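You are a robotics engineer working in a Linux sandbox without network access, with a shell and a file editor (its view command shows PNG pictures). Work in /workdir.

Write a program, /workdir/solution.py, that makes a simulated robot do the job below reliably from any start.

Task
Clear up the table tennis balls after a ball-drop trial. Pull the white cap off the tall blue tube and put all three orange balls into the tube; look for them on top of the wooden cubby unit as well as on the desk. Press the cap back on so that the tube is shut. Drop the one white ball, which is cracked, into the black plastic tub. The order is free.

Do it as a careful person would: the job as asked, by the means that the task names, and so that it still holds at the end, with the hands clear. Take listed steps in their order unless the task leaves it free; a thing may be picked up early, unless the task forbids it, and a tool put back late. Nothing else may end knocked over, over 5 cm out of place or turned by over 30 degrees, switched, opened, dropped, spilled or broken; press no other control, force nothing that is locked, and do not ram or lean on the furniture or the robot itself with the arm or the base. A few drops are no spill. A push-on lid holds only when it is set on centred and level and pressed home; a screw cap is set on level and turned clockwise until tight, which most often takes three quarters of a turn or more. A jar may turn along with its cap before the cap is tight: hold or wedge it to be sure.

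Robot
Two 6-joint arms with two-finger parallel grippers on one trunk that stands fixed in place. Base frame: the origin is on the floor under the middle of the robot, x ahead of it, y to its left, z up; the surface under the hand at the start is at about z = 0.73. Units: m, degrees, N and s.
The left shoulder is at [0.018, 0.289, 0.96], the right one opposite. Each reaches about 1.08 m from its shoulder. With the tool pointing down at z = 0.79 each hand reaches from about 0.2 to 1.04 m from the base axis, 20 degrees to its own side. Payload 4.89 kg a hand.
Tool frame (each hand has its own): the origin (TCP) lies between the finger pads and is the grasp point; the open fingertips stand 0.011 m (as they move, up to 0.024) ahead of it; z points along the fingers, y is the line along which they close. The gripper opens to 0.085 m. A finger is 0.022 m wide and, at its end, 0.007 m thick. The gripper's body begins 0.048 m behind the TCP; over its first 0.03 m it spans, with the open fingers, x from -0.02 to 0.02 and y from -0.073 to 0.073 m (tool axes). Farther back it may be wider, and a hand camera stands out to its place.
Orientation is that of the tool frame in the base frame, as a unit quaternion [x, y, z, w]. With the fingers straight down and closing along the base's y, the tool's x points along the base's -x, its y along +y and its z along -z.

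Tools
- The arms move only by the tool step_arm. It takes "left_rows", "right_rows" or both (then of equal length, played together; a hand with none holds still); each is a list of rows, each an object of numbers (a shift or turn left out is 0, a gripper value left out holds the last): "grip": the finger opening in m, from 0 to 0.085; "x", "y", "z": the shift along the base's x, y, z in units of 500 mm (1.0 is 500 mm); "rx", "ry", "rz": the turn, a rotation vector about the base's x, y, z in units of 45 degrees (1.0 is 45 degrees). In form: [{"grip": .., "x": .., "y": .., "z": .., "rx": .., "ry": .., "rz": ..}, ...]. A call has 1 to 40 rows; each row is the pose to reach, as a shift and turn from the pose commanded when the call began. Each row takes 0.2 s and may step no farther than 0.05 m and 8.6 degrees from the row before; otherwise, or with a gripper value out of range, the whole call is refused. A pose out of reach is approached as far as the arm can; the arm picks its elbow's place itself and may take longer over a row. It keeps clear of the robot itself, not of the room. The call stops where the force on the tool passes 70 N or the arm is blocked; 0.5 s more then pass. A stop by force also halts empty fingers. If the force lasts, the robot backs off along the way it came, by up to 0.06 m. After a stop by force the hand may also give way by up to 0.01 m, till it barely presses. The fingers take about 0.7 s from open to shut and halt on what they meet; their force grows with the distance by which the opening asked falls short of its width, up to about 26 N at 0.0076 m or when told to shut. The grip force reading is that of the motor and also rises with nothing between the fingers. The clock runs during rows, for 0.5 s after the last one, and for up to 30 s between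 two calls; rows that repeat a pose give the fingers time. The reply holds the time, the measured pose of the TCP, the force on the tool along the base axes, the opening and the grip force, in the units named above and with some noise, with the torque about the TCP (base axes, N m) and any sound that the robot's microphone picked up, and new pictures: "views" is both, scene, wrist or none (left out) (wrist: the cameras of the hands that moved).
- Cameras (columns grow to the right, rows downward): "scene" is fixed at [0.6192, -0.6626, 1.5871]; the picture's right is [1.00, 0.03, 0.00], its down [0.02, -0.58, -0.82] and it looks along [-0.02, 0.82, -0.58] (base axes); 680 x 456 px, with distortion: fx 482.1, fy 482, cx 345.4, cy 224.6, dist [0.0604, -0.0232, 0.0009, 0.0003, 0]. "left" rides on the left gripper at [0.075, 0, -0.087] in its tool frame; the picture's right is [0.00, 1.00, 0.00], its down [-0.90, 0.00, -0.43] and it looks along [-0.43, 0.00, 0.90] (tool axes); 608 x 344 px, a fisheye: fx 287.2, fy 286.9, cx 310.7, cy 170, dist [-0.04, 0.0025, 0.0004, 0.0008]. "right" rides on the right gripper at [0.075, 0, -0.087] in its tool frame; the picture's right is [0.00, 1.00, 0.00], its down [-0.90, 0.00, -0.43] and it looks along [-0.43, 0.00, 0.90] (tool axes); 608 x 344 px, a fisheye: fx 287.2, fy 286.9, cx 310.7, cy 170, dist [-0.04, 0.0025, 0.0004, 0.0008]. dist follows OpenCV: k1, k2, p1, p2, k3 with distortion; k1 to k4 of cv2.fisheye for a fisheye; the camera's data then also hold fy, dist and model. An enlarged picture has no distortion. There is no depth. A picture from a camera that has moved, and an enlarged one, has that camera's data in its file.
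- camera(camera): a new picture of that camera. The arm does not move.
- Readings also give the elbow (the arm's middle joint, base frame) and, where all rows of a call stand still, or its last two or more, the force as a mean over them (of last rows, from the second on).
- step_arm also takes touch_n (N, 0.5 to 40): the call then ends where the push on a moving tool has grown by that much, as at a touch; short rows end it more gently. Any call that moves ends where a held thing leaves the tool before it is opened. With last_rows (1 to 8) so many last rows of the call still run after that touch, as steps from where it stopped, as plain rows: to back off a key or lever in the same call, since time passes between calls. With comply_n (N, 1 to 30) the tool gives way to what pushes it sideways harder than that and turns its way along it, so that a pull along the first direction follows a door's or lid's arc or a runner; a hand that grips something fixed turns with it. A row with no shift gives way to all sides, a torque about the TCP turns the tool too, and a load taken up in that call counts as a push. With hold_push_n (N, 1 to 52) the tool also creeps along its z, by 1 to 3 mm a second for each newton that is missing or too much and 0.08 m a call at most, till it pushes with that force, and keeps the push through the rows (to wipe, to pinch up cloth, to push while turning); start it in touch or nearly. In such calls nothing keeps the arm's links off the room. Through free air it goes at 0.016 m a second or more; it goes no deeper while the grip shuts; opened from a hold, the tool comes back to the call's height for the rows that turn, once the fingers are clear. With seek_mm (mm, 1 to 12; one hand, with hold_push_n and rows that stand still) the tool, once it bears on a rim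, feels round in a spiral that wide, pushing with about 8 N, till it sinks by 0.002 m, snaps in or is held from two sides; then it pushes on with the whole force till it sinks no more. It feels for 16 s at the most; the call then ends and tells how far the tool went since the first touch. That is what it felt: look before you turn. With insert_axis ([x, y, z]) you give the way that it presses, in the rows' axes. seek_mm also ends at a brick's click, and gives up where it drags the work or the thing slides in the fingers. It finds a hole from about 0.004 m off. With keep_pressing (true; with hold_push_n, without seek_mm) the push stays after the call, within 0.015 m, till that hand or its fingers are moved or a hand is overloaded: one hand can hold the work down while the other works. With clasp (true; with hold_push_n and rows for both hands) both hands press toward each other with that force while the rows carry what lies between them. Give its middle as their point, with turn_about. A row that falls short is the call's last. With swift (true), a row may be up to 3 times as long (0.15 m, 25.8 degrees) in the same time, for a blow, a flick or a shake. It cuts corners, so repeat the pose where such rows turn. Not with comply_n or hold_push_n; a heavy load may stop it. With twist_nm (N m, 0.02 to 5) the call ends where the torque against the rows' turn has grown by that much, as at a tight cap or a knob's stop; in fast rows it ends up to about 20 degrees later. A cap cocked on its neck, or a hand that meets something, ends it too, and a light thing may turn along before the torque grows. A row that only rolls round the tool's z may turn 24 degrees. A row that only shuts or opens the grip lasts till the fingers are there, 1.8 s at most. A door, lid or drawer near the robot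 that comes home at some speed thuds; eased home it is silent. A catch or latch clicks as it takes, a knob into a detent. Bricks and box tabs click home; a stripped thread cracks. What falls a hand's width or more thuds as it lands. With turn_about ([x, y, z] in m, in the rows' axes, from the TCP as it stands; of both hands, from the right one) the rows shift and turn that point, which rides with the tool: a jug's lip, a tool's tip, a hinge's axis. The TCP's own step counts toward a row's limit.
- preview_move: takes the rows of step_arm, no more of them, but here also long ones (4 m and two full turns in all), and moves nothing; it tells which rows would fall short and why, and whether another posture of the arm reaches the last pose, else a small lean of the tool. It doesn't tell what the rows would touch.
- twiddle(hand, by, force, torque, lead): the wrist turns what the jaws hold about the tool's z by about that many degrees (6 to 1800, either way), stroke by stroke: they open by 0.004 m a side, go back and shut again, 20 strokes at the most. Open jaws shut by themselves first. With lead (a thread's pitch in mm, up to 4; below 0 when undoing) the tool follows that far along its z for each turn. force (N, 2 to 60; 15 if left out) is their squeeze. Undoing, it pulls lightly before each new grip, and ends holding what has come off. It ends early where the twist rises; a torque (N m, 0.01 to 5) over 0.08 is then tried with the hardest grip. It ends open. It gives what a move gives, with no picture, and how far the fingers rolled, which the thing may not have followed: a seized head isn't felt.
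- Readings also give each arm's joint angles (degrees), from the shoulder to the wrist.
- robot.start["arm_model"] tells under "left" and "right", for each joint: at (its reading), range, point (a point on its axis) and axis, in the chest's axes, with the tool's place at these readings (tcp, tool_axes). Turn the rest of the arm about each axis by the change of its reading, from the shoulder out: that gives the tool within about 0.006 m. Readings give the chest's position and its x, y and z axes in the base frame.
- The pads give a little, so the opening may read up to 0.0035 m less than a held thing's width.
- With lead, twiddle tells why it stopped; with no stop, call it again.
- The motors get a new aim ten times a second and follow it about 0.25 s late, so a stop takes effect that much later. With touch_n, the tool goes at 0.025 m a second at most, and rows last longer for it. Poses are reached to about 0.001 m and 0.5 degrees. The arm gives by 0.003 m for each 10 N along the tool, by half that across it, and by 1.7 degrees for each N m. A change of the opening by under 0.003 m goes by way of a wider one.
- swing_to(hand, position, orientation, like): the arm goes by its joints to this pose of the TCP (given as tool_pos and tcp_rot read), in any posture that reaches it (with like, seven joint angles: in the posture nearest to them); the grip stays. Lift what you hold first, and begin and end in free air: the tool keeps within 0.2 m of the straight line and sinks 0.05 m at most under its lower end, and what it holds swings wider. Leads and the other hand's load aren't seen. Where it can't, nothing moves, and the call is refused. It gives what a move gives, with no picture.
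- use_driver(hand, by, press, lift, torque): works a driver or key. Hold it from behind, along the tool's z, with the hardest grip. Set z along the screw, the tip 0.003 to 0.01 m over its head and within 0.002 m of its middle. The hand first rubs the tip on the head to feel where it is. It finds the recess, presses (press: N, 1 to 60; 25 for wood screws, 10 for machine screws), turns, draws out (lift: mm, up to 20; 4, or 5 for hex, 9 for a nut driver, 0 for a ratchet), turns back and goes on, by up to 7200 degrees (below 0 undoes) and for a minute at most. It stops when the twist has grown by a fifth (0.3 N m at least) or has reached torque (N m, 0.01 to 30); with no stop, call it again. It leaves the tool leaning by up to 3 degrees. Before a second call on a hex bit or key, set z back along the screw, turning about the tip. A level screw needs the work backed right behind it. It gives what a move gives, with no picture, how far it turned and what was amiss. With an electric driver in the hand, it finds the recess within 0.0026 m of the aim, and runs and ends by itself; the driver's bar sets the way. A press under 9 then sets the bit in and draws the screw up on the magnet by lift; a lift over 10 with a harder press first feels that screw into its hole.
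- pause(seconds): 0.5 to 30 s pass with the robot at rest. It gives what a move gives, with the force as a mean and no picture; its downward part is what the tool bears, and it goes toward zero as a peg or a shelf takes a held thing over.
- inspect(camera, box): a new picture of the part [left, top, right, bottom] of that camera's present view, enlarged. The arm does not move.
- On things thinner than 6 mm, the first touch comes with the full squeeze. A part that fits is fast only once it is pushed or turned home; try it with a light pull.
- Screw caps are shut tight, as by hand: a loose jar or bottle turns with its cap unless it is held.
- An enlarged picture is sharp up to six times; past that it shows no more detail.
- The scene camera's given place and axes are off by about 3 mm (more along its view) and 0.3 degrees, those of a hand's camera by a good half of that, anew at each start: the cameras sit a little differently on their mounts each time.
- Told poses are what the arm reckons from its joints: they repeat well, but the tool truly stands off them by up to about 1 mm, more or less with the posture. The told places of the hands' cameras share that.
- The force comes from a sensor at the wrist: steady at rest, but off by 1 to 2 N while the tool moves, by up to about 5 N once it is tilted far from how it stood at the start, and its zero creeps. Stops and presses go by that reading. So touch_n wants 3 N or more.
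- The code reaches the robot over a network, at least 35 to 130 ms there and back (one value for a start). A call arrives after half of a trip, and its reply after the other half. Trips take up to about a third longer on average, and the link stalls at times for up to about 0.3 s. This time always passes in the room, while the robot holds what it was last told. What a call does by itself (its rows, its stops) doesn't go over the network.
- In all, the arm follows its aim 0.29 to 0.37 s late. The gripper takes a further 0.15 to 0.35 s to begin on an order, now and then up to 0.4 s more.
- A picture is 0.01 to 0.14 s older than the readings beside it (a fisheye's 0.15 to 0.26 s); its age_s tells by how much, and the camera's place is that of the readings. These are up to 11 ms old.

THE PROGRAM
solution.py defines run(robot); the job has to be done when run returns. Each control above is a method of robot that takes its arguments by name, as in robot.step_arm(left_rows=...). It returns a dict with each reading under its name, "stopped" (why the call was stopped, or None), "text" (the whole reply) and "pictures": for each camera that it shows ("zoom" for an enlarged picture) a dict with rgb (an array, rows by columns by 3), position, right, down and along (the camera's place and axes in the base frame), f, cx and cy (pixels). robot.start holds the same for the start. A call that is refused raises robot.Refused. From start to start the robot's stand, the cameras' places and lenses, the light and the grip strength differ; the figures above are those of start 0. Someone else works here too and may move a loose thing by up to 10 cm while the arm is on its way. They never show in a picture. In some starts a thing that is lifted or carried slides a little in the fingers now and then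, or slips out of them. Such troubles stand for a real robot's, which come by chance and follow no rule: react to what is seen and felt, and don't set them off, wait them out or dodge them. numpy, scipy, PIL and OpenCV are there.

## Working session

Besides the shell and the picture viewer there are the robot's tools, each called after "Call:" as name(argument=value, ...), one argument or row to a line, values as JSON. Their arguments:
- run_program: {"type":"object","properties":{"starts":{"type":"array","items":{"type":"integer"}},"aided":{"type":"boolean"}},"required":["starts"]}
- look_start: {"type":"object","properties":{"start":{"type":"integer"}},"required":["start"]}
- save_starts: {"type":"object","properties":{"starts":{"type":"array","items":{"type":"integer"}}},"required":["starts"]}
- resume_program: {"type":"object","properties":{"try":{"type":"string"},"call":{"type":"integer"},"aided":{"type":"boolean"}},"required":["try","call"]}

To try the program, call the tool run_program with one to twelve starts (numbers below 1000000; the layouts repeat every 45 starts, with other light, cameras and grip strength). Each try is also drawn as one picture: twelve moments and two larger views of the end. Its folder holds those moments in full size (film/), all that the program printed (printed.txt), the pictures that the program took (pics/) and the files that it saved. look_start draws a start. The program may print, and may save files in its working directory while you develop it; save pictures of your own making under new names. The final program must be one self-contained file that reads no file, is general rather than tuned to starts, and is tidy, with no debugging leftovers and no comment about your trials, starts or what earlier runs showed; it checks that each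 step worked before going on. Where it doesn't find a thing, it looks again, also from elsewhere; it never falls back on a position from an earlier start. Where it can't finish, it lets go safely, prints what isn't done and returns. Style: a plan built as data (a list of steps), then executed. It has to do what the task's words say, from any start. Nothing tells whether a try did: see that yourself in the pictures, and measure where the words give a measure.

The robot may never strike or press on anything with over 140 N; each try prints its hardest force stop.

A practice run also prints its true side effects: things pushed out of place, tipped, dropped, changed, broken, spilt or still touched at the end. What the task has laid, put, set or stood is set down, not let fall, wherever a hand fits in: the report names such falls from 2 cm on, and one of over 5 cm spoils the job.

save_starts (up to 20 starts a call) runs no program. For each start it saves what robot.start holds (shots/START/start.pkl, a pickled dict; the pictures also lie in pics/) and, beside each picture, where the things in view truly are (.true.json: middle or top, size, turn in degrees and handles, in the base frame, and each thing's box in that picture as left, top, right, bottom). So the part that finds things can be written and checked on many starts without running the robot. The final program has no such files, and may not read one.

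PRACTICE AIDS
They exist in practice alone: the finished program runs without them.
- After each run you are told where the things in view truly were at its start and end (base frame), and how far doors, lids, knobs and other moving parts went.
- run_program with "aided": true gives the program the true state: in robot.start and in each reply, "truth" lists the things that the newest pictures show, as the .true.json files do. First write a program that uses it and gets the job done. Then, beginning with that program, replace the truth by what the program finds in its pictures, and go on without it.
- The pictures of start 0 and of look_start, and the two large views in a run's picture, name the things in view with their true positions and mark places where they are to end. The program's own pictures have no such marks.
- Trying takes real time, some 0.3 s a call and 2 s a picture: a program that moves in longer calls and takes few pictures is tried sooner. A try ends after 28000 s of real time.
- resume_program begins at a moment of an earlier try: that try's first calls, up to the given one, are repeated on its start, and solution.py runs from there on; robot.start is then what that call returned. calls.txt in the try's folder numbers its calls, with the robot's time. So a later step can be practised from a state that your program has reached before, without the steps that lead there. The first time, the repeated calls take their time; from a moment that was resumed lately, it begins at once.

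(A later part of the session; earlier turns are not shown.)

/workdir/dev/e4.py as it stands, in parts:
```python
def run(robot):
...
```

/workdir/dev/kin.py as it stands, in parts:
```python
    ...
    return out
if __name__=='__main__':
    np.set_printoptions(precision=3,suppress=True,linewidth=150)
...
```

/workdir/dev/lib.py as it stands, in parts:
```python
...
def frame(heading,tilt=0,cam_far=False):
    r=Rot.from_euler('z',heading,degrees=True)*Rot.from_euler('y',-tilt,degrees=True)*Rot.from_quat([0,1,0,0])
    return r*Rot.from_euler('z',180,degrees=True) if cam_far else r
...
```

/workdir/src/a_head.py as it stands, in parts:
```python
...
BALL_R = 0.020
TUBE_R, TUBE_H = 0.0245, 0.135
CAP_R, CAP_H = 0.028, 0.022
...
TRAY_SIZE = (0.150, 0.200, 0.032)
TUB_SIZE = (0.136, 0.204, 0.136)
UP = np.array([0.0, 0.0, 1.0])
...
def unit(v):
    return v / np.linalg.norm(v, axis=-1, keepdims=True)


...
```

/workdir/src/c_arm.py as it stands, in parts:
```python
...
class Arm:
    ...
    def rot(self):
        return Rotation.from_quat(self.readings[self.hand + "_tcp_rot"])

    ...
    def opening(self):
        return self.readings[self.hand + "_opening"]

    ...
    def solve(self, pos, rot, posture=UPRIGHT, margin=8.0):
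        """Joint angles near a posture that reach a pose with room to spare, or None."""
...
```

Call:
resume_program(
  try="006_start2",
  call=111,
  aided=true,
)

```text
start 2: the program ran to its end; ended at 198 s after 73 calls; force stops 0; side effects: ball tube is still touched; ball tube cap is still touched; picture: runs/007_start2/film.png
truly, at the start (base frame, m): ball tube middle [0.5, -0.12, 0.797], turned -180.0 degrees; table tennis ball middle [0.942, 0.13, 1.046], turned 44.0 degrees; table tennis ball middle [0.57, 0.085, 0.754], turned -15.0 degrees; table tennis ball middle [0.585, 0.02, 0.754], turned 179.0 degrees; cracked ball middle [0.646, 0.003, 0.751], turned -83.0 degrees; plastic tub middle [0.817, 0.212, 0.956], turned -180.0 degrees; ball tube cap middle [0.5, -0.12, 0.868], turned -180.0 degrees
truly, at the end (base frame, m): ball tube middle [0.501, -0.121, 0.798], turned 180.0 degrees; table tennis ball middle [0.5, -0.122, 0.834], turned -157.0 degrees; table tennis ball middle [0.501, -0.122, 0.754], turned -51.0 degrees; table tennis ball middle [0.501, -0.119, 0.794], turned 166.0 degrees; cracked ball middle [0.83, 0.21, 0.908], turned -29.0 degrees; plastic tub middle [0.817, 0.212, 0.956], turned 180.0 degrees; ball tube cap middle [0.496, -0.114, 0.889], turned -173.0 degrees; usb stick middle [0.586, -0.125, 0.734], turned -110.0 degrees; ball tray middle [0.611, 0.07, 0.746], turned -180.0 degrees; gamepad plug middle [0.673, -0.361, 0.742], turned 13.0 degrees; round laptop jack middle [0.792, -0.336, 0.742], turned 13.0 degrees
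truly, parts that move: space bar slides from 0 (shut) to 1 (open) mm: -0 at the start, -0 to -0 on the way, -0 at the end
(1.5, 0, 0) d[  1.  -1. -86.] tilt 0/0 inhand [ 0. -1. 13.] | touch 0.8888 d[  2.  -1. -7 | snap True 0.8813 [ 0.  -0.7 16. ] d[ -0.  -0. -71.] tilt 0/0 inhand [ 1. -0. 13.] pop True
(3, 0, 0) d[  3.   1. -85.] tilt 0/0 inhand [ 1.  1. 14.] | touch 0.8895 d[  3.  -1. -7 | snap False 0.8834 [ 0.7 -0.8 12.1] d[  2.  -0. -73.] tilt 7/0 inhand [ 1. -0. 13.] pop False
(0, 3, 0) d[ -0.   3. -86.] tilt 6/0 inhand [ 1. -0. 13.] | touch 0.8911 d[  0.   2. -8 | snap False 0.8888 [-0.7 -0.2 14.9] d[ -1.   2. -79.] tilt 1/0 inhand [ 0.  0. 13.] pop False
(-3, 0, 0) d[ -3.   0. -86.] tilt 0/0 inhand [ 0.  0. 13.] | touch 0.8890 d[ -3.   0. -7 | snap False 0.8841 [-2.3  2.  15.3] d[ -4.   1. -74.] tilt 11/0 inhand [-0.  0. 13.] pop False
(0, 0, 3) d[ -1.  -1. -86.] tilt 14/0 inhand [-0.  0. 13.] | touch 0.8947 d[ -1.  -1. -8 | snap True 0.8808 [-0.4  0.1 12.9] d[ -0.  -0. -71.] tilt 0/0 inhand [ 1.  1. 13.] pop True
(0, 0, 6) d[ -1.  -1. -86.] tilt 4/0 inhand [ 1. -0. 13.] | touch 0.8828 d[ -1.  -1. -7 | snap True 0.8808 [-0.2  0.  15.2] d[ -0.  -0. -71.] tilt 0/0 inhand [ 1.  1. 13.] pop True
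(4.5, 0, 0) d[  5.  -0. -86.] tilt 6/0 inhand [ 1. -0. 13.] | touch 0.8873 d[  5.  -0. -7 | snap False 0.8843 [-0.7 -0.6 14.5] d[  5.  -1. -74.] tilt 12/0 inhand [ 1. -0. 13.] pop False
(0, -4.5, 0) d[  1.  -5. -86.] tilt 11/0 inhand [ 1. -1. 13.] | touch 0.8925 d[  1.  -4. -8 | snap False 0.8884 [-0.3 -0.7 15. ] d[ -1.  -4. -79.] tilt 0/0 inhand [ 1. -0. 12.] pop False
(6, 0, 0) d[  7.  -0. -86.] tilt 0/0 inhand [ 0. -1. 12.] | touch 0.8886 d[  5.  -0. -7 | snap False 0.8841 [-2.4 -0.7 14.7] d[  7.  -0. -75.] tilt 14/0 inhand [ 2. -0. 12.] pop False
```

```bash
cd /workdir; cat > dev/t1.py <<'E'
import pickle,cv2,numpy as np
from scipy.spatial.transform import Rotation as R
def proj(p,P):
    A=np.array([p['right'],p['down'],p['along']]); q=(P-p['position'])@A.T
    r=np.hypot(q[:,0],q[:,1]); th=np.arctan2(r,q[:,2]); k=p['dist']
    s=th*(1+k[0]*th**2+k[1]*th**4+k[2]*th**6+k[3]*th**8)/r
    return np.c_[p['f']*q[:,0]*s+p['cx'],p['fy']*q[:,1]*s+p['cy']]
out=[]
for s,h in [(5,'left'),(6,'left'),(2,'left'),(7,'left')]:
    d=pickle.load(open(f'shots/{s}/start.pkl','rb')); p=d['pictures'][h]; print(s,p['f'],p['cx'],p['cy'],p['rgb'].shape,d[h+'_opening'],R.from_quat(d[h+'_tcp_rot']).inv().apply(p['position']-d[h+'_tool_pos']))
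    Z=6; im=cv2.resize(p['rgb'][:,:,::-1],None,fx=Z,fy=Z,interpolation=cv2.INTER_CUBIC); im=(255*(im/255.)**0.6).astype(np.uint8)
    for sg in(-1,1):
        w=d[h+'_opening']/2
        P=np.array([[.011,sg*w,-.026],[.011,sg*w,.011],[-.011,sg*w,.011],[-.011,sg*w,-.026],[.011,sg*w,-.026],[.011,sg*(w+.007),-.026],[.011,sg*(w+.007),.011],[.011,sg*w,.011]])
        P=np.vstack([np.linspace(a,b,10) for a,b in zip(P,P[1:])])
        uv=proj(p,R.from_quat(d[h+'_tcp_rot']).apply(P)+d[h+'_tool_pos'])
        cv2.polylines(im,[((uv+.5)*Z-.5).round().astype(np.int32)],False,(0,255,0),1)
    out.append(np.hstack([im[195*Z:300*Z,150*Z:230*Z],im[195*Z:300*Z,390*Z:470*Z]]))
cv2.imwrite('dev/m1.png',np.vstack([np.hstack(out[:2]),np.hstack(out[2:])]))
E
python3 dev/t1.py
```

```text
5 287.2 310.7 170.0 (344, 608, 3) 0.085 [ 0.07607425  0.00037425 -0.08704745]
6 287.2 310.7 170.0 (344, 608, 3) 0.0851 [ 0.07420205  0.0009516  -0.0871    ]
2 287.2 310.7 170.0 (344, 608, 3) 0.0853 [ 0.0741  0.001  -0.0873]
7 287.2 310.7 170.0 (344, 608, 3) 0.0852 [ 0.07480225  0.0010504  -0.087     ]
```

View /workdir/dev/m1.png

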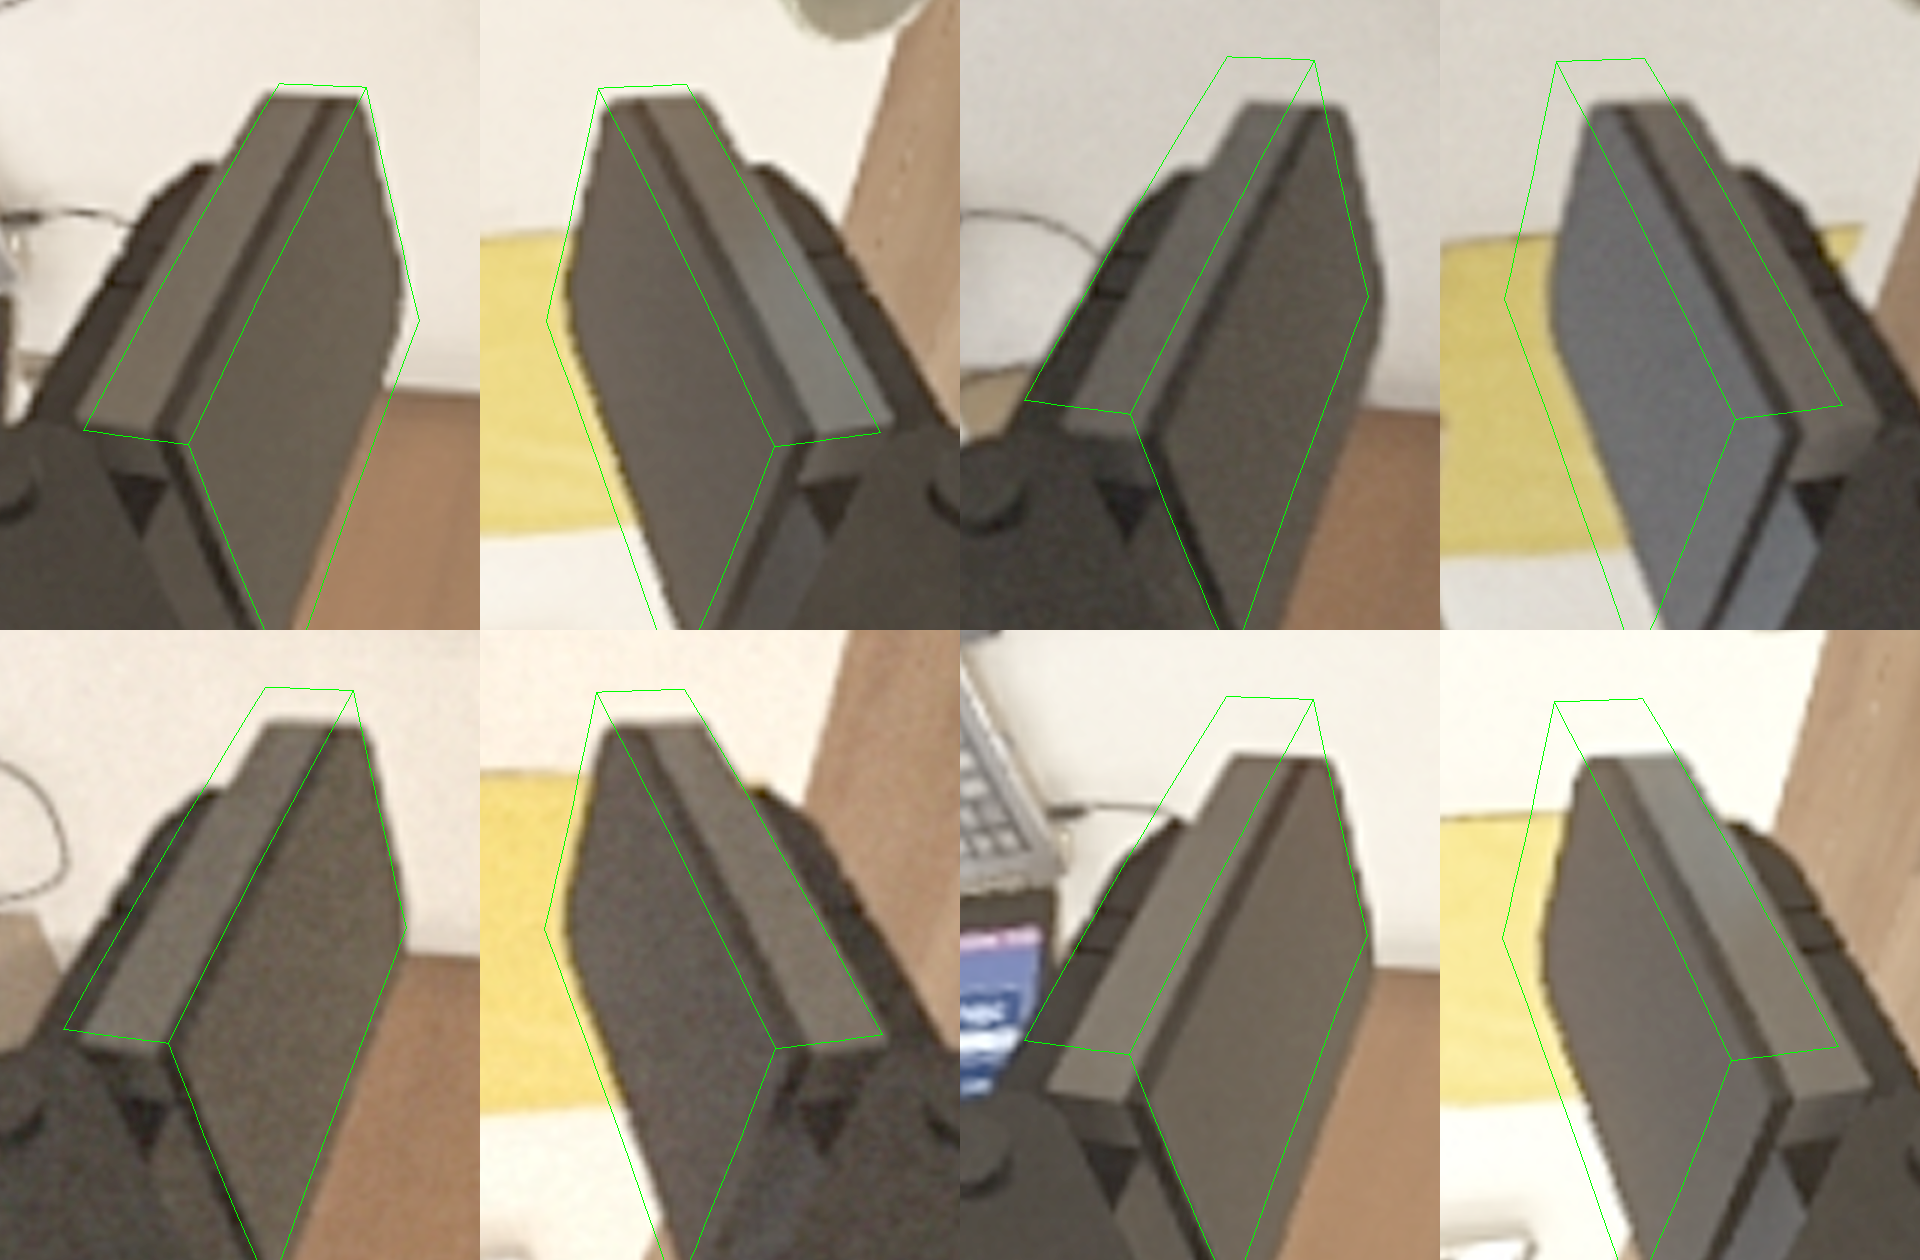

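```bash
cd /workdir; cat > src/b1_view.py <<'E'
# ---------------------------------------------------------------------------
# Pictures, and fitting outlines to them
# ---------------------------------------------------------------------------

def finger_reach(opening):
    """How far the fingertips stand ahead of the TCP at this opening."""
    return float(np.interp(opening, [0.0, 0.02, 0.04, 0.06, 0.085],
                           [0.024, 0.0238, 0.0225, 0.019, 0.011]))


def box_corners(xs, ys, zs):
    return np.array([(x, y, z) for x in xs for y in ys for z in zs], float)


class View:
    """A picture with its camera; `hand` is (position, rotation, opening) of the hand it rides on."""

    def __init__(self, picture, hand=None, mount_error=(0.0, 0.0, 0.0)):
        self.rgb = picture["rgb"].astype(np.float32)
        self.origin = np.array(picture["position"], float)
        self.axes = np.array([picture["right"], picture["down"], picture["along"]], float)
        self.focal = np.array([picture["f"], picture.get("fy", picture["f"])])
        self.middle = np.array([picture["cx"], picture["cy"]])
        self.dist = np.array(picture.get("dist", np.zeros(5)), float)
        self.fisheye = picture.get("model") == "fisheye"
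        self.hand = hand
        self.clear = np.zeros(self.rgb.shape[:2], np.uint8)     # pixels that show the room
        self.clear[2:-2, 2:-2] = 1
        if self.fisheye:
            rows, columns = np.indices(self.clear.shape)
            self.clear[np.hypot(columns - self.middle[0], rows - self.middle[1])
                       > 1.02 * self.focal[0]] = 0
        if hand is not None:
            self.origin += hand[1].apply(mount_error)
            self._hide_fingers(*hand)
        self._maps = {}

    def _hide_fingers(self, pos, rot, opening):
        half, tip = opening / 2, finger_reach(opening)
        for side in (-1, 1):
            pad = box_corners((-0.012, 0.012), side * (half + np.array([0, 0.009])), (tip - 0.04, tip))
            back = box_corners((-0.009, 0.009), side * (half + np.array([0, 0.017])),
                               (tip - 0.04, tip - 0.004))
            links = np.vstack([
                box_corners((-0.015, 0.015), side * (half + np.array([-0.002, 0.031])), (tip - 0.036,)),
                box_corners((-0.02, 0.02), side * np.array([0.014, 0.052 + half / 2]), (-0.06,))])
            for part in (pad, back, links):
                hull = cv2.convexHull(self.project(pos + rot.apply(part)).round().astype(np.int32))
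                cv2.fillConvexPoly(self.clear, hull, 0)
        self.clear[-14:] = 0

    def project(self, points):
        """Pixels of points; those behind the camera land far outside the picture."""
        x, y, z = np.moveaxis((np.asarray(points) - self.origin) @ self.axes.T, -1, 0)
        k = self.dist
        if self.fisheye:
            off = np.maximum(np.hypot(x, y), 1e-9)
            angle = np.arctan2(off, z)
            a2 = np.minimum(angle, 1.5) ** 2
            scale = angle * (1 + a2 * (k[0] + a2 * (k[1] + a2 * (k[2] + a2 * k[3])))) / off
            u, v = x * scale, y * scale
        else:
            x, y = x / np.maximum(z, 1e-3), y / np.maximum(z, 1e-3)
            r2 = np.minimum(x * x + y * y, 1.2)
            scale = 1 + r2 * (k[0] + r2 * (k[1] + r2 * k[4]))
            u = x * scale + 2 * k[2] * x * y + k[3] * (r2 + 2 * x * x)
            v = y * scale + 2 * k[3] * x * y + k[2] * (r2 + 2 * y * y)
        return np.stack([u, v], -1) * self.focal + self.middle

    def rays(self, pixels):
        """Unit directions of pixels, in the base frame."""
        matrix = np.array([[self.focal[0], 0, self.middle[0]], [0, self.focal[1], self.middle[1]],
                           [0, 0, 1]])
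        undistort = cv2.fisheye.undistortPoints if self.fisheye else cv2.undistortPoints
        flat = undistort(np.array(pixels, float).reshape(-1, 1, 2), matrix, self.dist)[:, 0]
        return unit(np.c_[flat, np.ones(len(flat))]) @ self.axes

    @staticmethod
    def sample(image, pixels):
        """Interpolated values of an image at any array of pixels."""
        flat = np.clip(pixels, -9, 9999).reshape(-1, 2).astype(np.float32)
        grid = np.zeros((-(-len(flat) // 1024), 1024, 2), np.float32)
        grid.reshape(-1, 2)[:len(flat)] = flat
        values = cv2.remap(image, grid, None, cv2.INTER_LINEAR)
        return values.reshape(-1, *image.shape[2:])[:len(flat)].reshape(
            pixels.shape[:-1] + image.shape[2:])

    def shows(self, pixels):
        return self.sample(self.clear, pixels) > 0

    def map(self, name):
        """A feature of each pixel; the one-channel ones are high on the thing they name."""
        if name not in self._maps:
            soft = cv2.GaussianBlur(self.rgb, (0, 0), 0.8)
            r, g, b = cv2.split(soft)
            light = (r + g + b) / 3
            self._maps.update({
                "colour": soft / 255,
                "tone": np.log(soft + 20),
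                "light": np.log(light + 20),
                "dark": -np.log(light + 20),
                "dim": -light / 255,
                "orange": (r - np.maximum(g, b)) / (r + g + 30) + 0.5 * (r - b) / (r + b + 30),
                "blue": (b - r) / (r + b + 30),
            })
        return self._maps[name]

    def slopes(self, name, blur):
        """Gradient of a one-channel feature, per pixel."""
        if (name, blur) not in self._maps:
            soft = cv2.GaussianBlur(self.map(name), (0, 0), blur)
            self._maps[name, blur] = np.dstack(np.gradient(soft)[::-1])
        return self._maps[name, blur]

    def trace(self, outline):
        """Pixels and outward normals along an outline of short pieces (..., piece, end, xyz).

        A piece runs so that the thing lies on its right in the picture.
        """
        ends = self.project(outline)
        step = ends[..., 1, :] - ends[..., 0, :]
        step /= np.maximum(np.linalg.norm(step, axis=-1, keepdims=True), 1e-9)
        return ends.mean(-2), np.stack([step[..., 1], -step[..., 0]], -1)

    def match(self, outline, name, blur, floor, signed=False):
        """How well edges run along each outline (up to 1); `floor` is the faintest that counts."""
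        pixels, normals = self.trace(outline)
        slope = self.sample(self.slopes(name, blur), pixels)
        across, total = -(slope * normals).sum(-1), (slope * slope).sum(-1)
        if signed:
            votes = across * np.abs(across) / (total + floor ** 2)
        else:
            votes = (2 * across ** 2 - total) / (total + floor ** 2)
        shown = self.shows(pixels)
        return (votes * shown).sum(-1) / np.maximum(shown.sum(-1), 0.6 * shown.shape[-1])

    def edges(self, outline, name, reach, floor):
        """The clearest edge within `reach` pixels of each piece: its pixel, normal and worth."""
        pixels, normals = self.trace(outline)
        offsets = np.arange(-reach - 1, reach + 1.01, 0.5)
        lines = pixels[:, None] + offsets[:, None] * normals[:, None]
        profile = self.sample(self.map(name), lines)
        drop = profile[:, :-2] - profile[:, 2:]
        drop = np.linalg.norm(drop, axis=-1) / np.sqrt(3) if drop.ndim == 3 else drop
        shown = self.shows(lines)
        drop = drop * shown[:, 1:-1]
        peaks = (drop[:, 1:-1] > drop[:, :-2]) & (drop[:, 1:-1] >= drop[:, 2:])
        nearness = 1 - 0.5 * (offsets[2:-2] / reach) ** 2
        best = np.argmax(np.sqrt(np.maximum(drop[:, 1:-1], 0)) * peaks * nearness, axis=1) + 1
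        row = np.arange(len(best))
        before, top, after = (drop[row, best + i] for i in (-1, 0, 1))
        shift = np.clip(0.5 * (before - after) / np.minimum(before - 2 * top + after, -1e-9), -1, 1)
        found = pixels + (offsets[best + 1] + 0.5 * shift)[:, None] * normals
        visible = self.shows(pixels)
        worth = np.clip(top / floor - 0.5, 0, 1) * peaks[row, best - 1] * visible
        return found, normals, worth, visible


def fit(views, outline, guess, passes, free=None, slack=0.02):
    """Fit `outline(pose, eye)` to the edges in some views.

    Each pass is (feature, reach in pixels, faintest edge); `free` lists the parts of the pose
    that may change, and `slack` how far they may before that costs as much as a pixel.
    Returns the pose and the share of the visible outline that lies on an edge.
    """
    start, pose = np.array(guess, float), np.array(guess, float)
    free = list(range(len(pose))) if free is None else list(free)
    slack = np.broadcast_to(slack, pose.shape)[free]
    for name, reach, floor in passes:
        anchor = pose.copy()
        found = [view.edges(outline(pose, view.origin), name, reach, floor) for view in views]
        worth = np.concatenate([edge[2] for edge in found])

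        def misses(trial):
            return np.concatenate([
                ((view.project(outline(trial, view.origin)).mean(-2) - edge[0]) * edge[1]).sum(-1)
                for view, edge in zip(views, found)])

        miss = misses(anchor)
        jacobian = np.stack([(misses(anchor + 1e-4 * np.eye(len(pose))[i]) - miss) / 1e-4
                             for i in free], axis=1)
        step = np.zeros(len(free))
        for scale in np.geomspace(reach, max(0.7, reach / 5), 8):
            weight = worth / (1 + ((miss + jacobian @ step) / scale) ** 2) ** 2
            step = np.linalg.solve((jacobian.T * weight) @ jacobian + np.diag(slack ** -2.0),
                                   -(jacobian.T * weight) @ miss - (anchor - start)[free] / slack ** 2)
        pose[free] += step
    visible = np.concatenate([edge[3] for edge in found])
    on_edge = worth * (np.abs(miss + jacobian @ step) < 1.3)
    return pose, float(on_edge.sum() / max(visible.sum(), 0.5 * len(visible)))


def pieces(points):
    """A chain of points (..., point, xyz) as an outline."""
    return np.stack([points[..., :-1, :], points[..., 1:, :]], -2)


def arc(centre, radius, first, last, count):
    """Level arc; from a larger angle to a smaller one it outlines a disc seen from above."""
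    angles = np.linspace(first, last, count + 1, axis=-1)
    ring = np.stack([np.cos(angles), np.sin(angles), 0 * angles], -1)
    return pieces(centre[..., None, :] + radius * ring / np.cos((last - first) / count / 2).mean())


def ball_outline(centre, eye, count=40):
    sight = centre - eye
    distance = np.linalg.norm(sight, axis=-1, keepdims=True)
    sight = sight / distance
    a = unit(np.cross(sight, [0.03, 1.0, 0.0]))
    b = np.cross(sight, a)
    angles = np.linspace(0, 2 * np.pi, count + 1)[:, None]
    radius = BALL_R * np.sqrt(np.maximum(1 - (BALL_R / distance) ** 2, 0.01)) / np.cos(np.pi / count)
    middle = centre - sight * BALL_R ** 2 / distance
    return pieces(middle[..., None, :] + radius[..., None]
                  * (np.cos(angles) * a[..., None, :] + np.sin(angles) * b[..., None, :]))


def facing(centre, radius, eye):
    """Angle toward the eye round an upright cylinder, and from there to its flanks."""
    toward = eye[:2] - centre[..., :2]
    return (np.arctan2(toward[..., 1], toward[..., 0]),
            np.arccos(np.minimum(radius / np.maximum(np.linalg.norm(toward, axis=-1), 1e-6), 0.99)))


def flanks(foot, radius, heights, eye, count):
    """The two sides of an upright cylinder between two heights over its foot."""
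    toward, spread = facing(foot, radius, eye)
    sides = []
    for angle, (low, high) in ((toward - spread, heights), (toward + spread, heights[::-1])):
        base = foot + radius * np.stack([np.cos(angle), np.sin(angle), 0 * angle], -1)
        sides.append(pieces(base[..., None, :] + np.linspace(low, high, count + 1)[:, None] * UP))
    return np.concatenate(sides, -3)


def near_arc(centre, radius, eye, count):
    """The side of a level circle that faces an eye above it."""
    toward, spread = facing(centre, radius, eye)
    return arc(centre, radius, toward + 0.9 * spread, toward - 0.9 * spread, count)


def disc_outline(centre, radius, count):
    turn = np.zeros(centre.shape[:-1])
    return arc(centre, radius, turn + 2 * np.pi, turn, count)


def cap_outline(top, eye):
    """A cap seen from above: its face and the near side of its lower edge."""
    return np.concatenate([disc_outline(top, CAP_R, 48),
                           near_arc(top - CAP_H * UP, CAP_R, eye, 14)], -3)


def rim_outline(pose, size, corner, count=12):
    """Straight sides of a level rim with round corners; a pose is (x, y, z, turn in radians)."""
    x, y = size[0] / 2, size[1] / 2
    sides = [((-x, corner - y), (-x, y - corner)), ((corner - x, y), (x - corner, y)),
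             ((x, y - corner), (x, corner - y)), ((x - corner, -y), (corner - x, -y))]
    flat = np.concatenate([pieces(np.linspace(a, b, count + 1)) for a, b in sides])
    cos, sin = (f(pose[..., 3])[..., None, None] for f in (np.cos, np.sin))
    return pose[..., None, None, :3] + np.stack(
        [flat[..., 0] * cos - flat[..., 1] * sin, flat[..., 0] * sin + flat[..., 1] * cos,
         0 * flat[..., 0] * cos], -1)


def level_grid(xs, ys, z, step):
    x, y = np.meshgrid(np.arange(xs[0], xs[1], step), np.arange(ys[0], ys[1], step), indexing="ij")
    return np.stack([x, y, np.full_like(x, z)], -1)


def grid_around(point, radius, step):
    return level_grid((point[0] - radius, point[0] + radius),
                      (point[1] - radius, point[1] + radius), point[2], step)


def best_places(grid, score, least, count, apart=7):
    """The places of the highest separate peaks of a score."""
    peaks = np.argwhere((score == ndimage.maximum_filter(score, apart)) & (score > least))
    return [grid[tuple(i)] for i in sorted(peaks, key=lambda i: -score[tuple(i)])[:count]]


E
cat > dev/common.py <<'E'
import pickle,glob,sys,os,time
for _f in sorted(glob.glob('/workdir/src/[abc]*.py')): exec(compile(open(_f).read(),_f,'exec'))
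np.set_printoptions(precision=2,suppress=True,linewidth=200)
def load(f): return pickle.load(open(f,'rb'))
def mkview(d,cam,err=(0,0,0)):
    hand=None if cam=='scene' else (np.array(d[cam+'_tool_pos']),Rotation.from_quat(d[cam+'_tcp_rot']),d[cam+'_opening'])
    return View(d['pictures'][cam],hand,err)
def tru(d,name): return [np.array(t['centre']) for t in d['truth'] if t['name']==name]
def draw(v,outlines,mask=False,Z=1):
    im=v.rgb[:,:,::-1].astype(np.uint8).copy()
    if mask: im[v.clear==0]=im[v.clear==0]//2+np.array([0,60,0],np.uint8)
    im=cv2.resize(im,None,fx=Z,fy=Z,interpolation=cv2.INTER_CUBIC)
    for o in outlines:
        p,n=v.trace(o)
        for a,b in zip(p,n):
            a=(a+.5)*Z-.5
            if np.abs(a).max()<5000: cv2.line(im,tuple(a.round().astype(int)),tuple((a+3*b).round().astype(int)),(0,255,0),1); cv2.circle(im,tuple(a.round().astype(int)),1,(255,0,255),-1)
    return im
def mont(ims,f='/workdir/dev/m1.png',cols=3):
    h=max(i.shape[0] for i in ims); w=max(i.shape[1] for i in ims)
    ims=[np.pad(i,((0,h-i.shape[0]),(0,w-i.shape[1]),(0,0))) for i in ims]
    while len(ims)%cols: ims.append(ims[0]*0)
    cv2.imwrite(f,np.vstack([np.hstack(ims[i:i+cols]) for i in range(0,len(ims),cols)]))
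RUNS=sorted(glob.glob('/workdir/runs/00[56]_start*'))
def start_of(run): return int(run.split('start')[-1])
E
cat > dev/t2.py <<'E'
exec(open('/workdir/dev/common.py').read())
r=RUNS[2]; ims=[]
fs=sorted(glob.glob(r+'/rep_*.pkl')); print([os.path.basename(f)[4:-4] for f in fs])
for f in RUNS[:4]:
    print([ (1000*mkview(load(g),'left').hand[1].inv().apply(load(g)['pictures']['left']['position']-np.array(load(g)['left_tool_pos']))).round(1).tolist() for g in sorted(glob.glob(f+'/rep_*left.pkl'))[::9]])
def get(tag,i=0):
    f=[f for f in fs if '_'+tag+'.pkl' in f][i]; d=load(f); return d,mkview(d,tag.split('_')[1])
for tag,i in [('survey_left',0),('b160_left',0),('bheld_left',1),('pre_right',0),('capover_right',0),('tocap2_left',0),('peek_left',0),('peek_left',1),('peek_left',2)]:
    d,v=get(tag,i); O=[]
    if 'peek' not in tag:
      for b in tru(d,'table tennis ball')[:1 if 'right' in tag else 3]+tru(d,'cracked ball'): O.append(ball_outline(b,v.origin,20))
      for t in tru(d,'ball tube'): O+= [flanks(t-0.0675*UP,TUBE_R,(0.005,0.12),v.origin,10),near_arc(t-0.0675*UP,TUBE_R,v.origin,8)]
      for t in tru(d,'ball tube cap'): O+= [cap_outline(t+0.011*UP,v.origin)]
      for t in tru(d,'ball tray'): O+= [rim_outline(np.r_[t+0.016*UP,0],TRAY_SIZE,0.015)]
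      for t in tru(d,'plastic tub'): O+= [rim_outline(np.r_[t+0.068*UP,0],TUB_SIZE,0.025)]
    ims.append(draw(v,O,True))
mont(ims)
E
python3 dev/t2.py
```

```text
['002_survey_left', '003_survey_scene', '005_b160_left', '007_b60_left', '011_bheld_left', '013_bup_left', '015_overtub_left', '018_intub_left', '021_outtub_left', '023_back_left', '025_high_right', '027_pre_right', '029_around_right', '031_held_right', '033_overcap_left', '036_capheld_left', '037_capheld_right', '039_pulled_right', '040_pulled_left', '042_carry_left', '044_setdown_left', '047_parked_left', '050_b160_left', '052_b60_left', '056_bheld_left', '058_bup_left', '060_overtube_left', '062_attube_right', '065_peek_left', '067_b160_left', '069_b60_left', '073_bheld_left', '075_bup_left', '077_overtube_left', '079_attube_right', '082_peek_left', '084_c250_left', '086_b160_left', '088_b60_left', '092_bheld_left', '094_bup_left', '096_overtube_left', '098_attube_right', '101_peek_left', '103_tocap_left', '105_tocap2_left', '109_capheld2_left', '112_capover_left', '113_capover_right', '115_captouch_right', '117_pressed_right', '120_shut_right', '123_end_right']
[[74.3, -0.3, -86.5], [74.1, 0.6, -87.0], [73.9, 0.2, -87.3], [75.9, 0.1, -86.6], [74.5, 1.0, -87.2]]
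[[75.8, 1.2, -87.1], [76.3, 0.2, -87.2], [75.9, 0.6, -87.4], [74.7, -1.4, -88.0], [76.5, 0.5, -87.2]]
[[73.9, 0.8, -86.5], [75.3, 1.3, -87.6], [74.4, 1.1, -87.5], [75.8, -1.0, -86.1], [75.3, 1.2, -87.2]]
[[74.2, 0.9, -86.2], [75.3, 1.2, -86.9], [74.6, 0.8, -87.2], [75.5, -0.6, -86.9], [75.0, 1.0, -87.2]]
```

View /workdir/dev/m1.png

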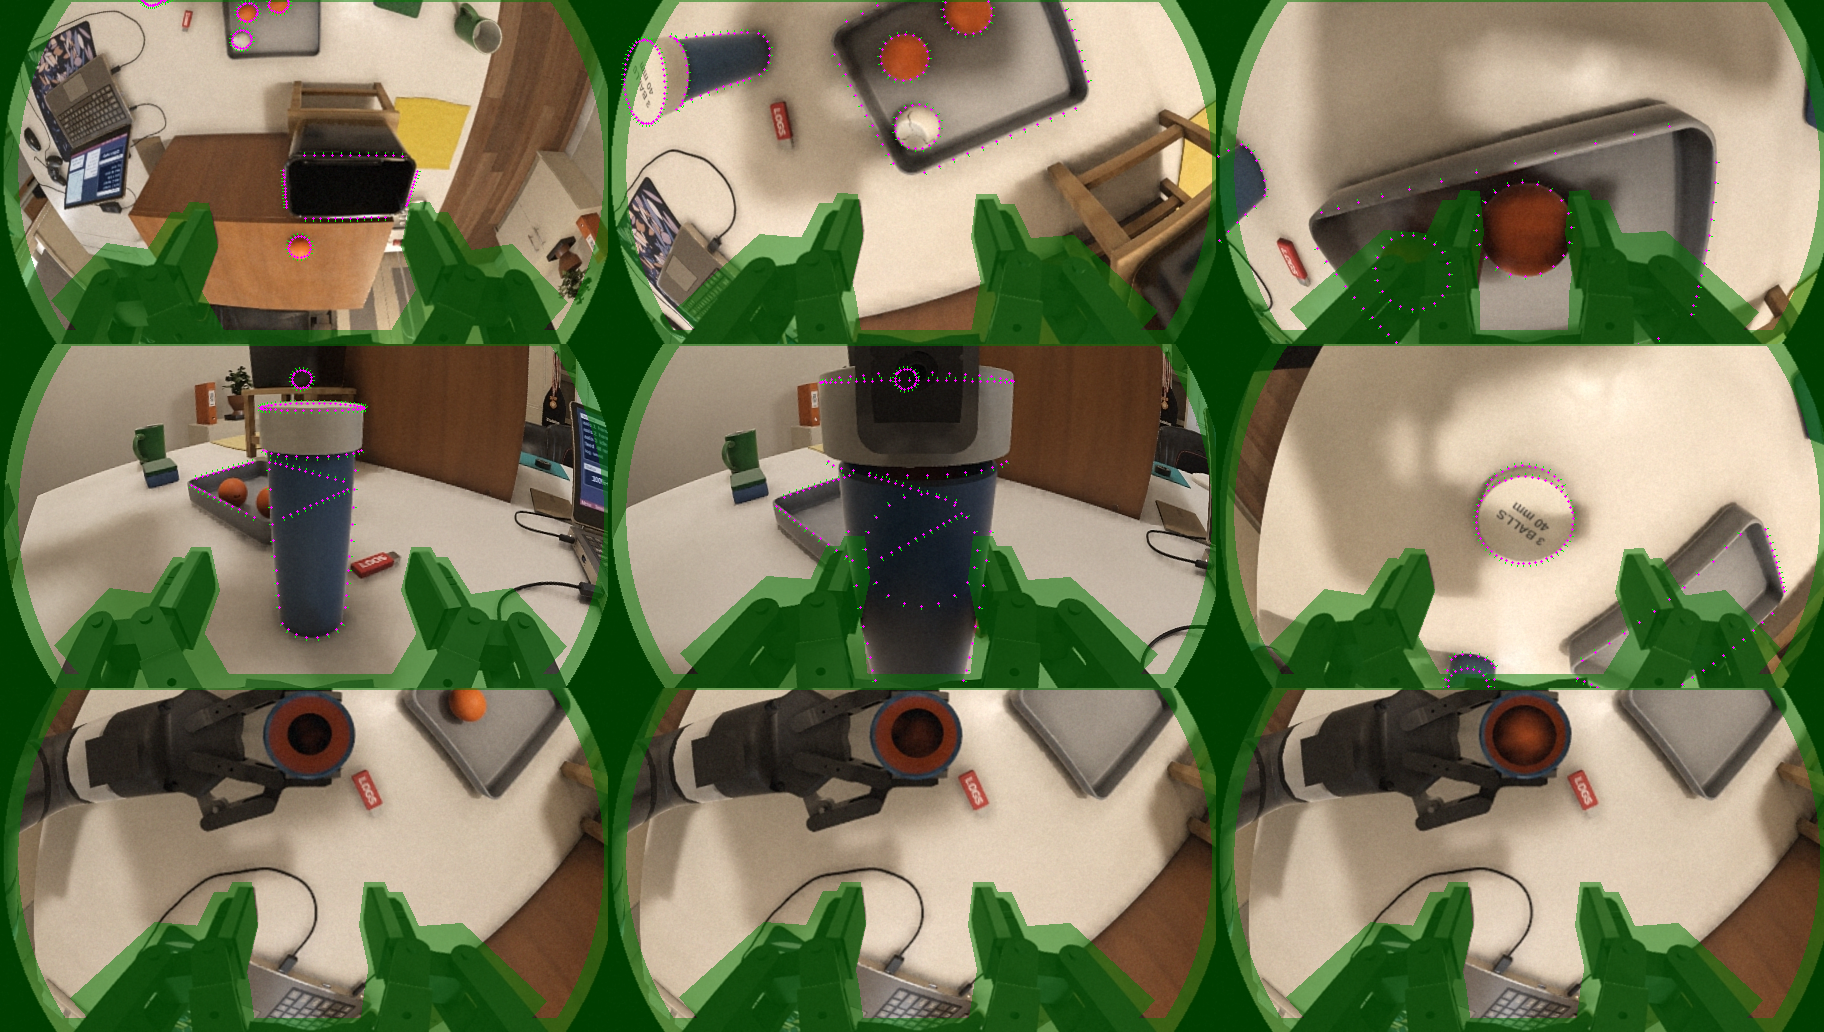

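```bash
cd /workdir; python3 - <<'E'
s=open('src/b1_view.py').read()
s=s.replace('''    """A picture with its camera; `hand` is (position, rotation, opening) of the hand it rides on."""

    def __init__(self, picture, hand=None, mount_error=(0.0, 0.0, 0.0)):''','''    """A picture with its camera.

    For a hand's camera, `hand` is the tool's (position, rotation, opening) and `mount` the
    camera's place in the tool frame.
    """

    def __init__(self, picture, hand=None, mount=CAMERA_MOUNT):''')
s=s.replace("            self.origin += hand[1].apply(mount_error)\n","            self.origin = hand[0] + hand[1].apply(mount)\n")
open('src/b1_view.py','w').write(s)
s=open('src/a_head.py').read()
s=s.replace("UP = np","CAMERA_MOUNT = (0.075, 0.0, -0.087)  # a hand's camera in its tool frame, nominally\nUP = np",1)
open('src/a_head.py','w').write(s)
s=open('dev/common.py').read()
s=s.replace("err=(0,0,0)","err=CAMERA_MOUNT")
open('dev/common.py','w').write(s)
E
cat > dev/t3.py <<'E'
exec(open('/workdir/dev/common.py').read())
def model(h,C):
    xt,zt,yi,yo,xf=C; out=[]
    for side in(-1,1):
        L=[((.011,h+yo,.002),(.011,h+yo,.007),4),((xt,h+.0055,.0095),(xt,h+.0015,.0095),5),((.006,h+yi,zt),(-.006,h+yi,zt),7),((xf,h+yi,.004),(xf,h+yi,-.018),8)]
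        for a,b,n in L:
            p=np.linspace(a,b,n+1)*[1,side,1]; out.append(pieces(p if side<0 else p[::-1]))
    return np.concatenate(out)
def calib(d,cam,C):
    v=mkview(d,cam); v.clear[:]=1; pos,rot,w=v.hand; M=model(w/2,C)
    f=lambda e,eye: pos+(M-e)@rot.as_matrix().T
    e,q=fit([v],f,np.zeros(3),[('dark',9,.03),('dark',5,.03),('dim',2.5,.015),('dim',2,.015)],slack=0.004)
    fo,n,wt,_=v.edges(f(e,0),'dim',2,.015); res=((v.project(f(e,0)).mean(-2)-fo)*n).sum(-1); res[wt<.5]=np.nan
    return e,q,res,v,f(e,0)
if __name__=='__main__':
    C=(.0105,.011,0,.007,-.011)
    E=[];Rs=[];Q=[]
    for s in range(30):
        d=load(f'shots/{s}/start.pkl')
        for cam in('left','right'):
            e,q,res,v,o=calib(d,cam,C); E.append(e*1000); Rs.append(res); Q.append(q)
    E=np.array(E); print('mean',E.mean(0),'sd',E.std(0),'q',np.min(Q),np.mean(Q)); print(np.nanmedian(Rs,0))
    for r in RUNS:
        d=load(f'shots/{start_of(r)}/start.pkl'); out=[calib(d,'left',C)[0]*1000]
        for t in('survey','back','overcap','tocap','tocap2'):
            out.append(calib(load(glob.glob(r+f'/rep_*_{t}_left.pkl')[0]),'left',C)[0]*1000)
        print(r[-7:],np.mean(out,0),np.std(out,0))
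    print([ (mkview(load(g),'left').hand[1].inv().apply(load(g)['pictures']['left']['along'])*1000).round(1).tolist() for g in sorted(glob.glob(RUNS[1]+'/rep_*left.pkl'))[::7]])
E
python3 dev/t3.py 2>&1 | tail -20
```

```text
mean [ 0.45  0.47 -0.24] sd [1.   0.91 2.17] q 0.40629037221272785 0.8558158119519551
[ 0.17  0.24  0.19  0.26  0.09  0.08  0.06  0.25  0.16 -0.09 -0.12 -0.14 -0.11 -0.09 -0.2  -0.18  0.79  0.64  0.62  0.61  0.76  0.68  0.66  0.62  0.06  0.02  0.05  0.04  0.09  0.11  0.06  0.04  0.05
 -0.04 -0.1  -0.06 -0.1  -0.1  -0.02 -0.05  1.02  1.06  1.02  1.01  1.07  0.98  0.84  1.  ]
_start3 [ 0.1   0.75 -0.49] [0.09 0.1  0.3 ]
start10 [-1.12  0.48  3.06] [0.49 0.47 0.9 ]
_start2 [ 0.31  0.36 -0.3 ] [0.55 0.41 0.69]
_start4 [ 1.16  1.64 -4.34] [0.19 0.14 0.43]
_start5 [0.3  0.66 0.09] [1.28 0.89 2.  ]
_start6 [ 0.3  -1.64  1.27] [0.08 0.16 0.25]
_start7 [ 1.39 -0.74  2.42] [0.07 0.15 0.11]
_start8 [1.18 0.86 2.38] [0.58 0.49 0.92]
_start9 [-0.63 -0.93 -0.81] [0.07 0.18 0.19]
[[-431.8, -0.8, 902.0], [-430.8, 0.5, 902.4], [-430.0, -0.3, 902.8], [-429.8, -0.7, 902.9], [-430.6, -0.1, 902.5], [-430.1, 0.1, 902.8]]
```

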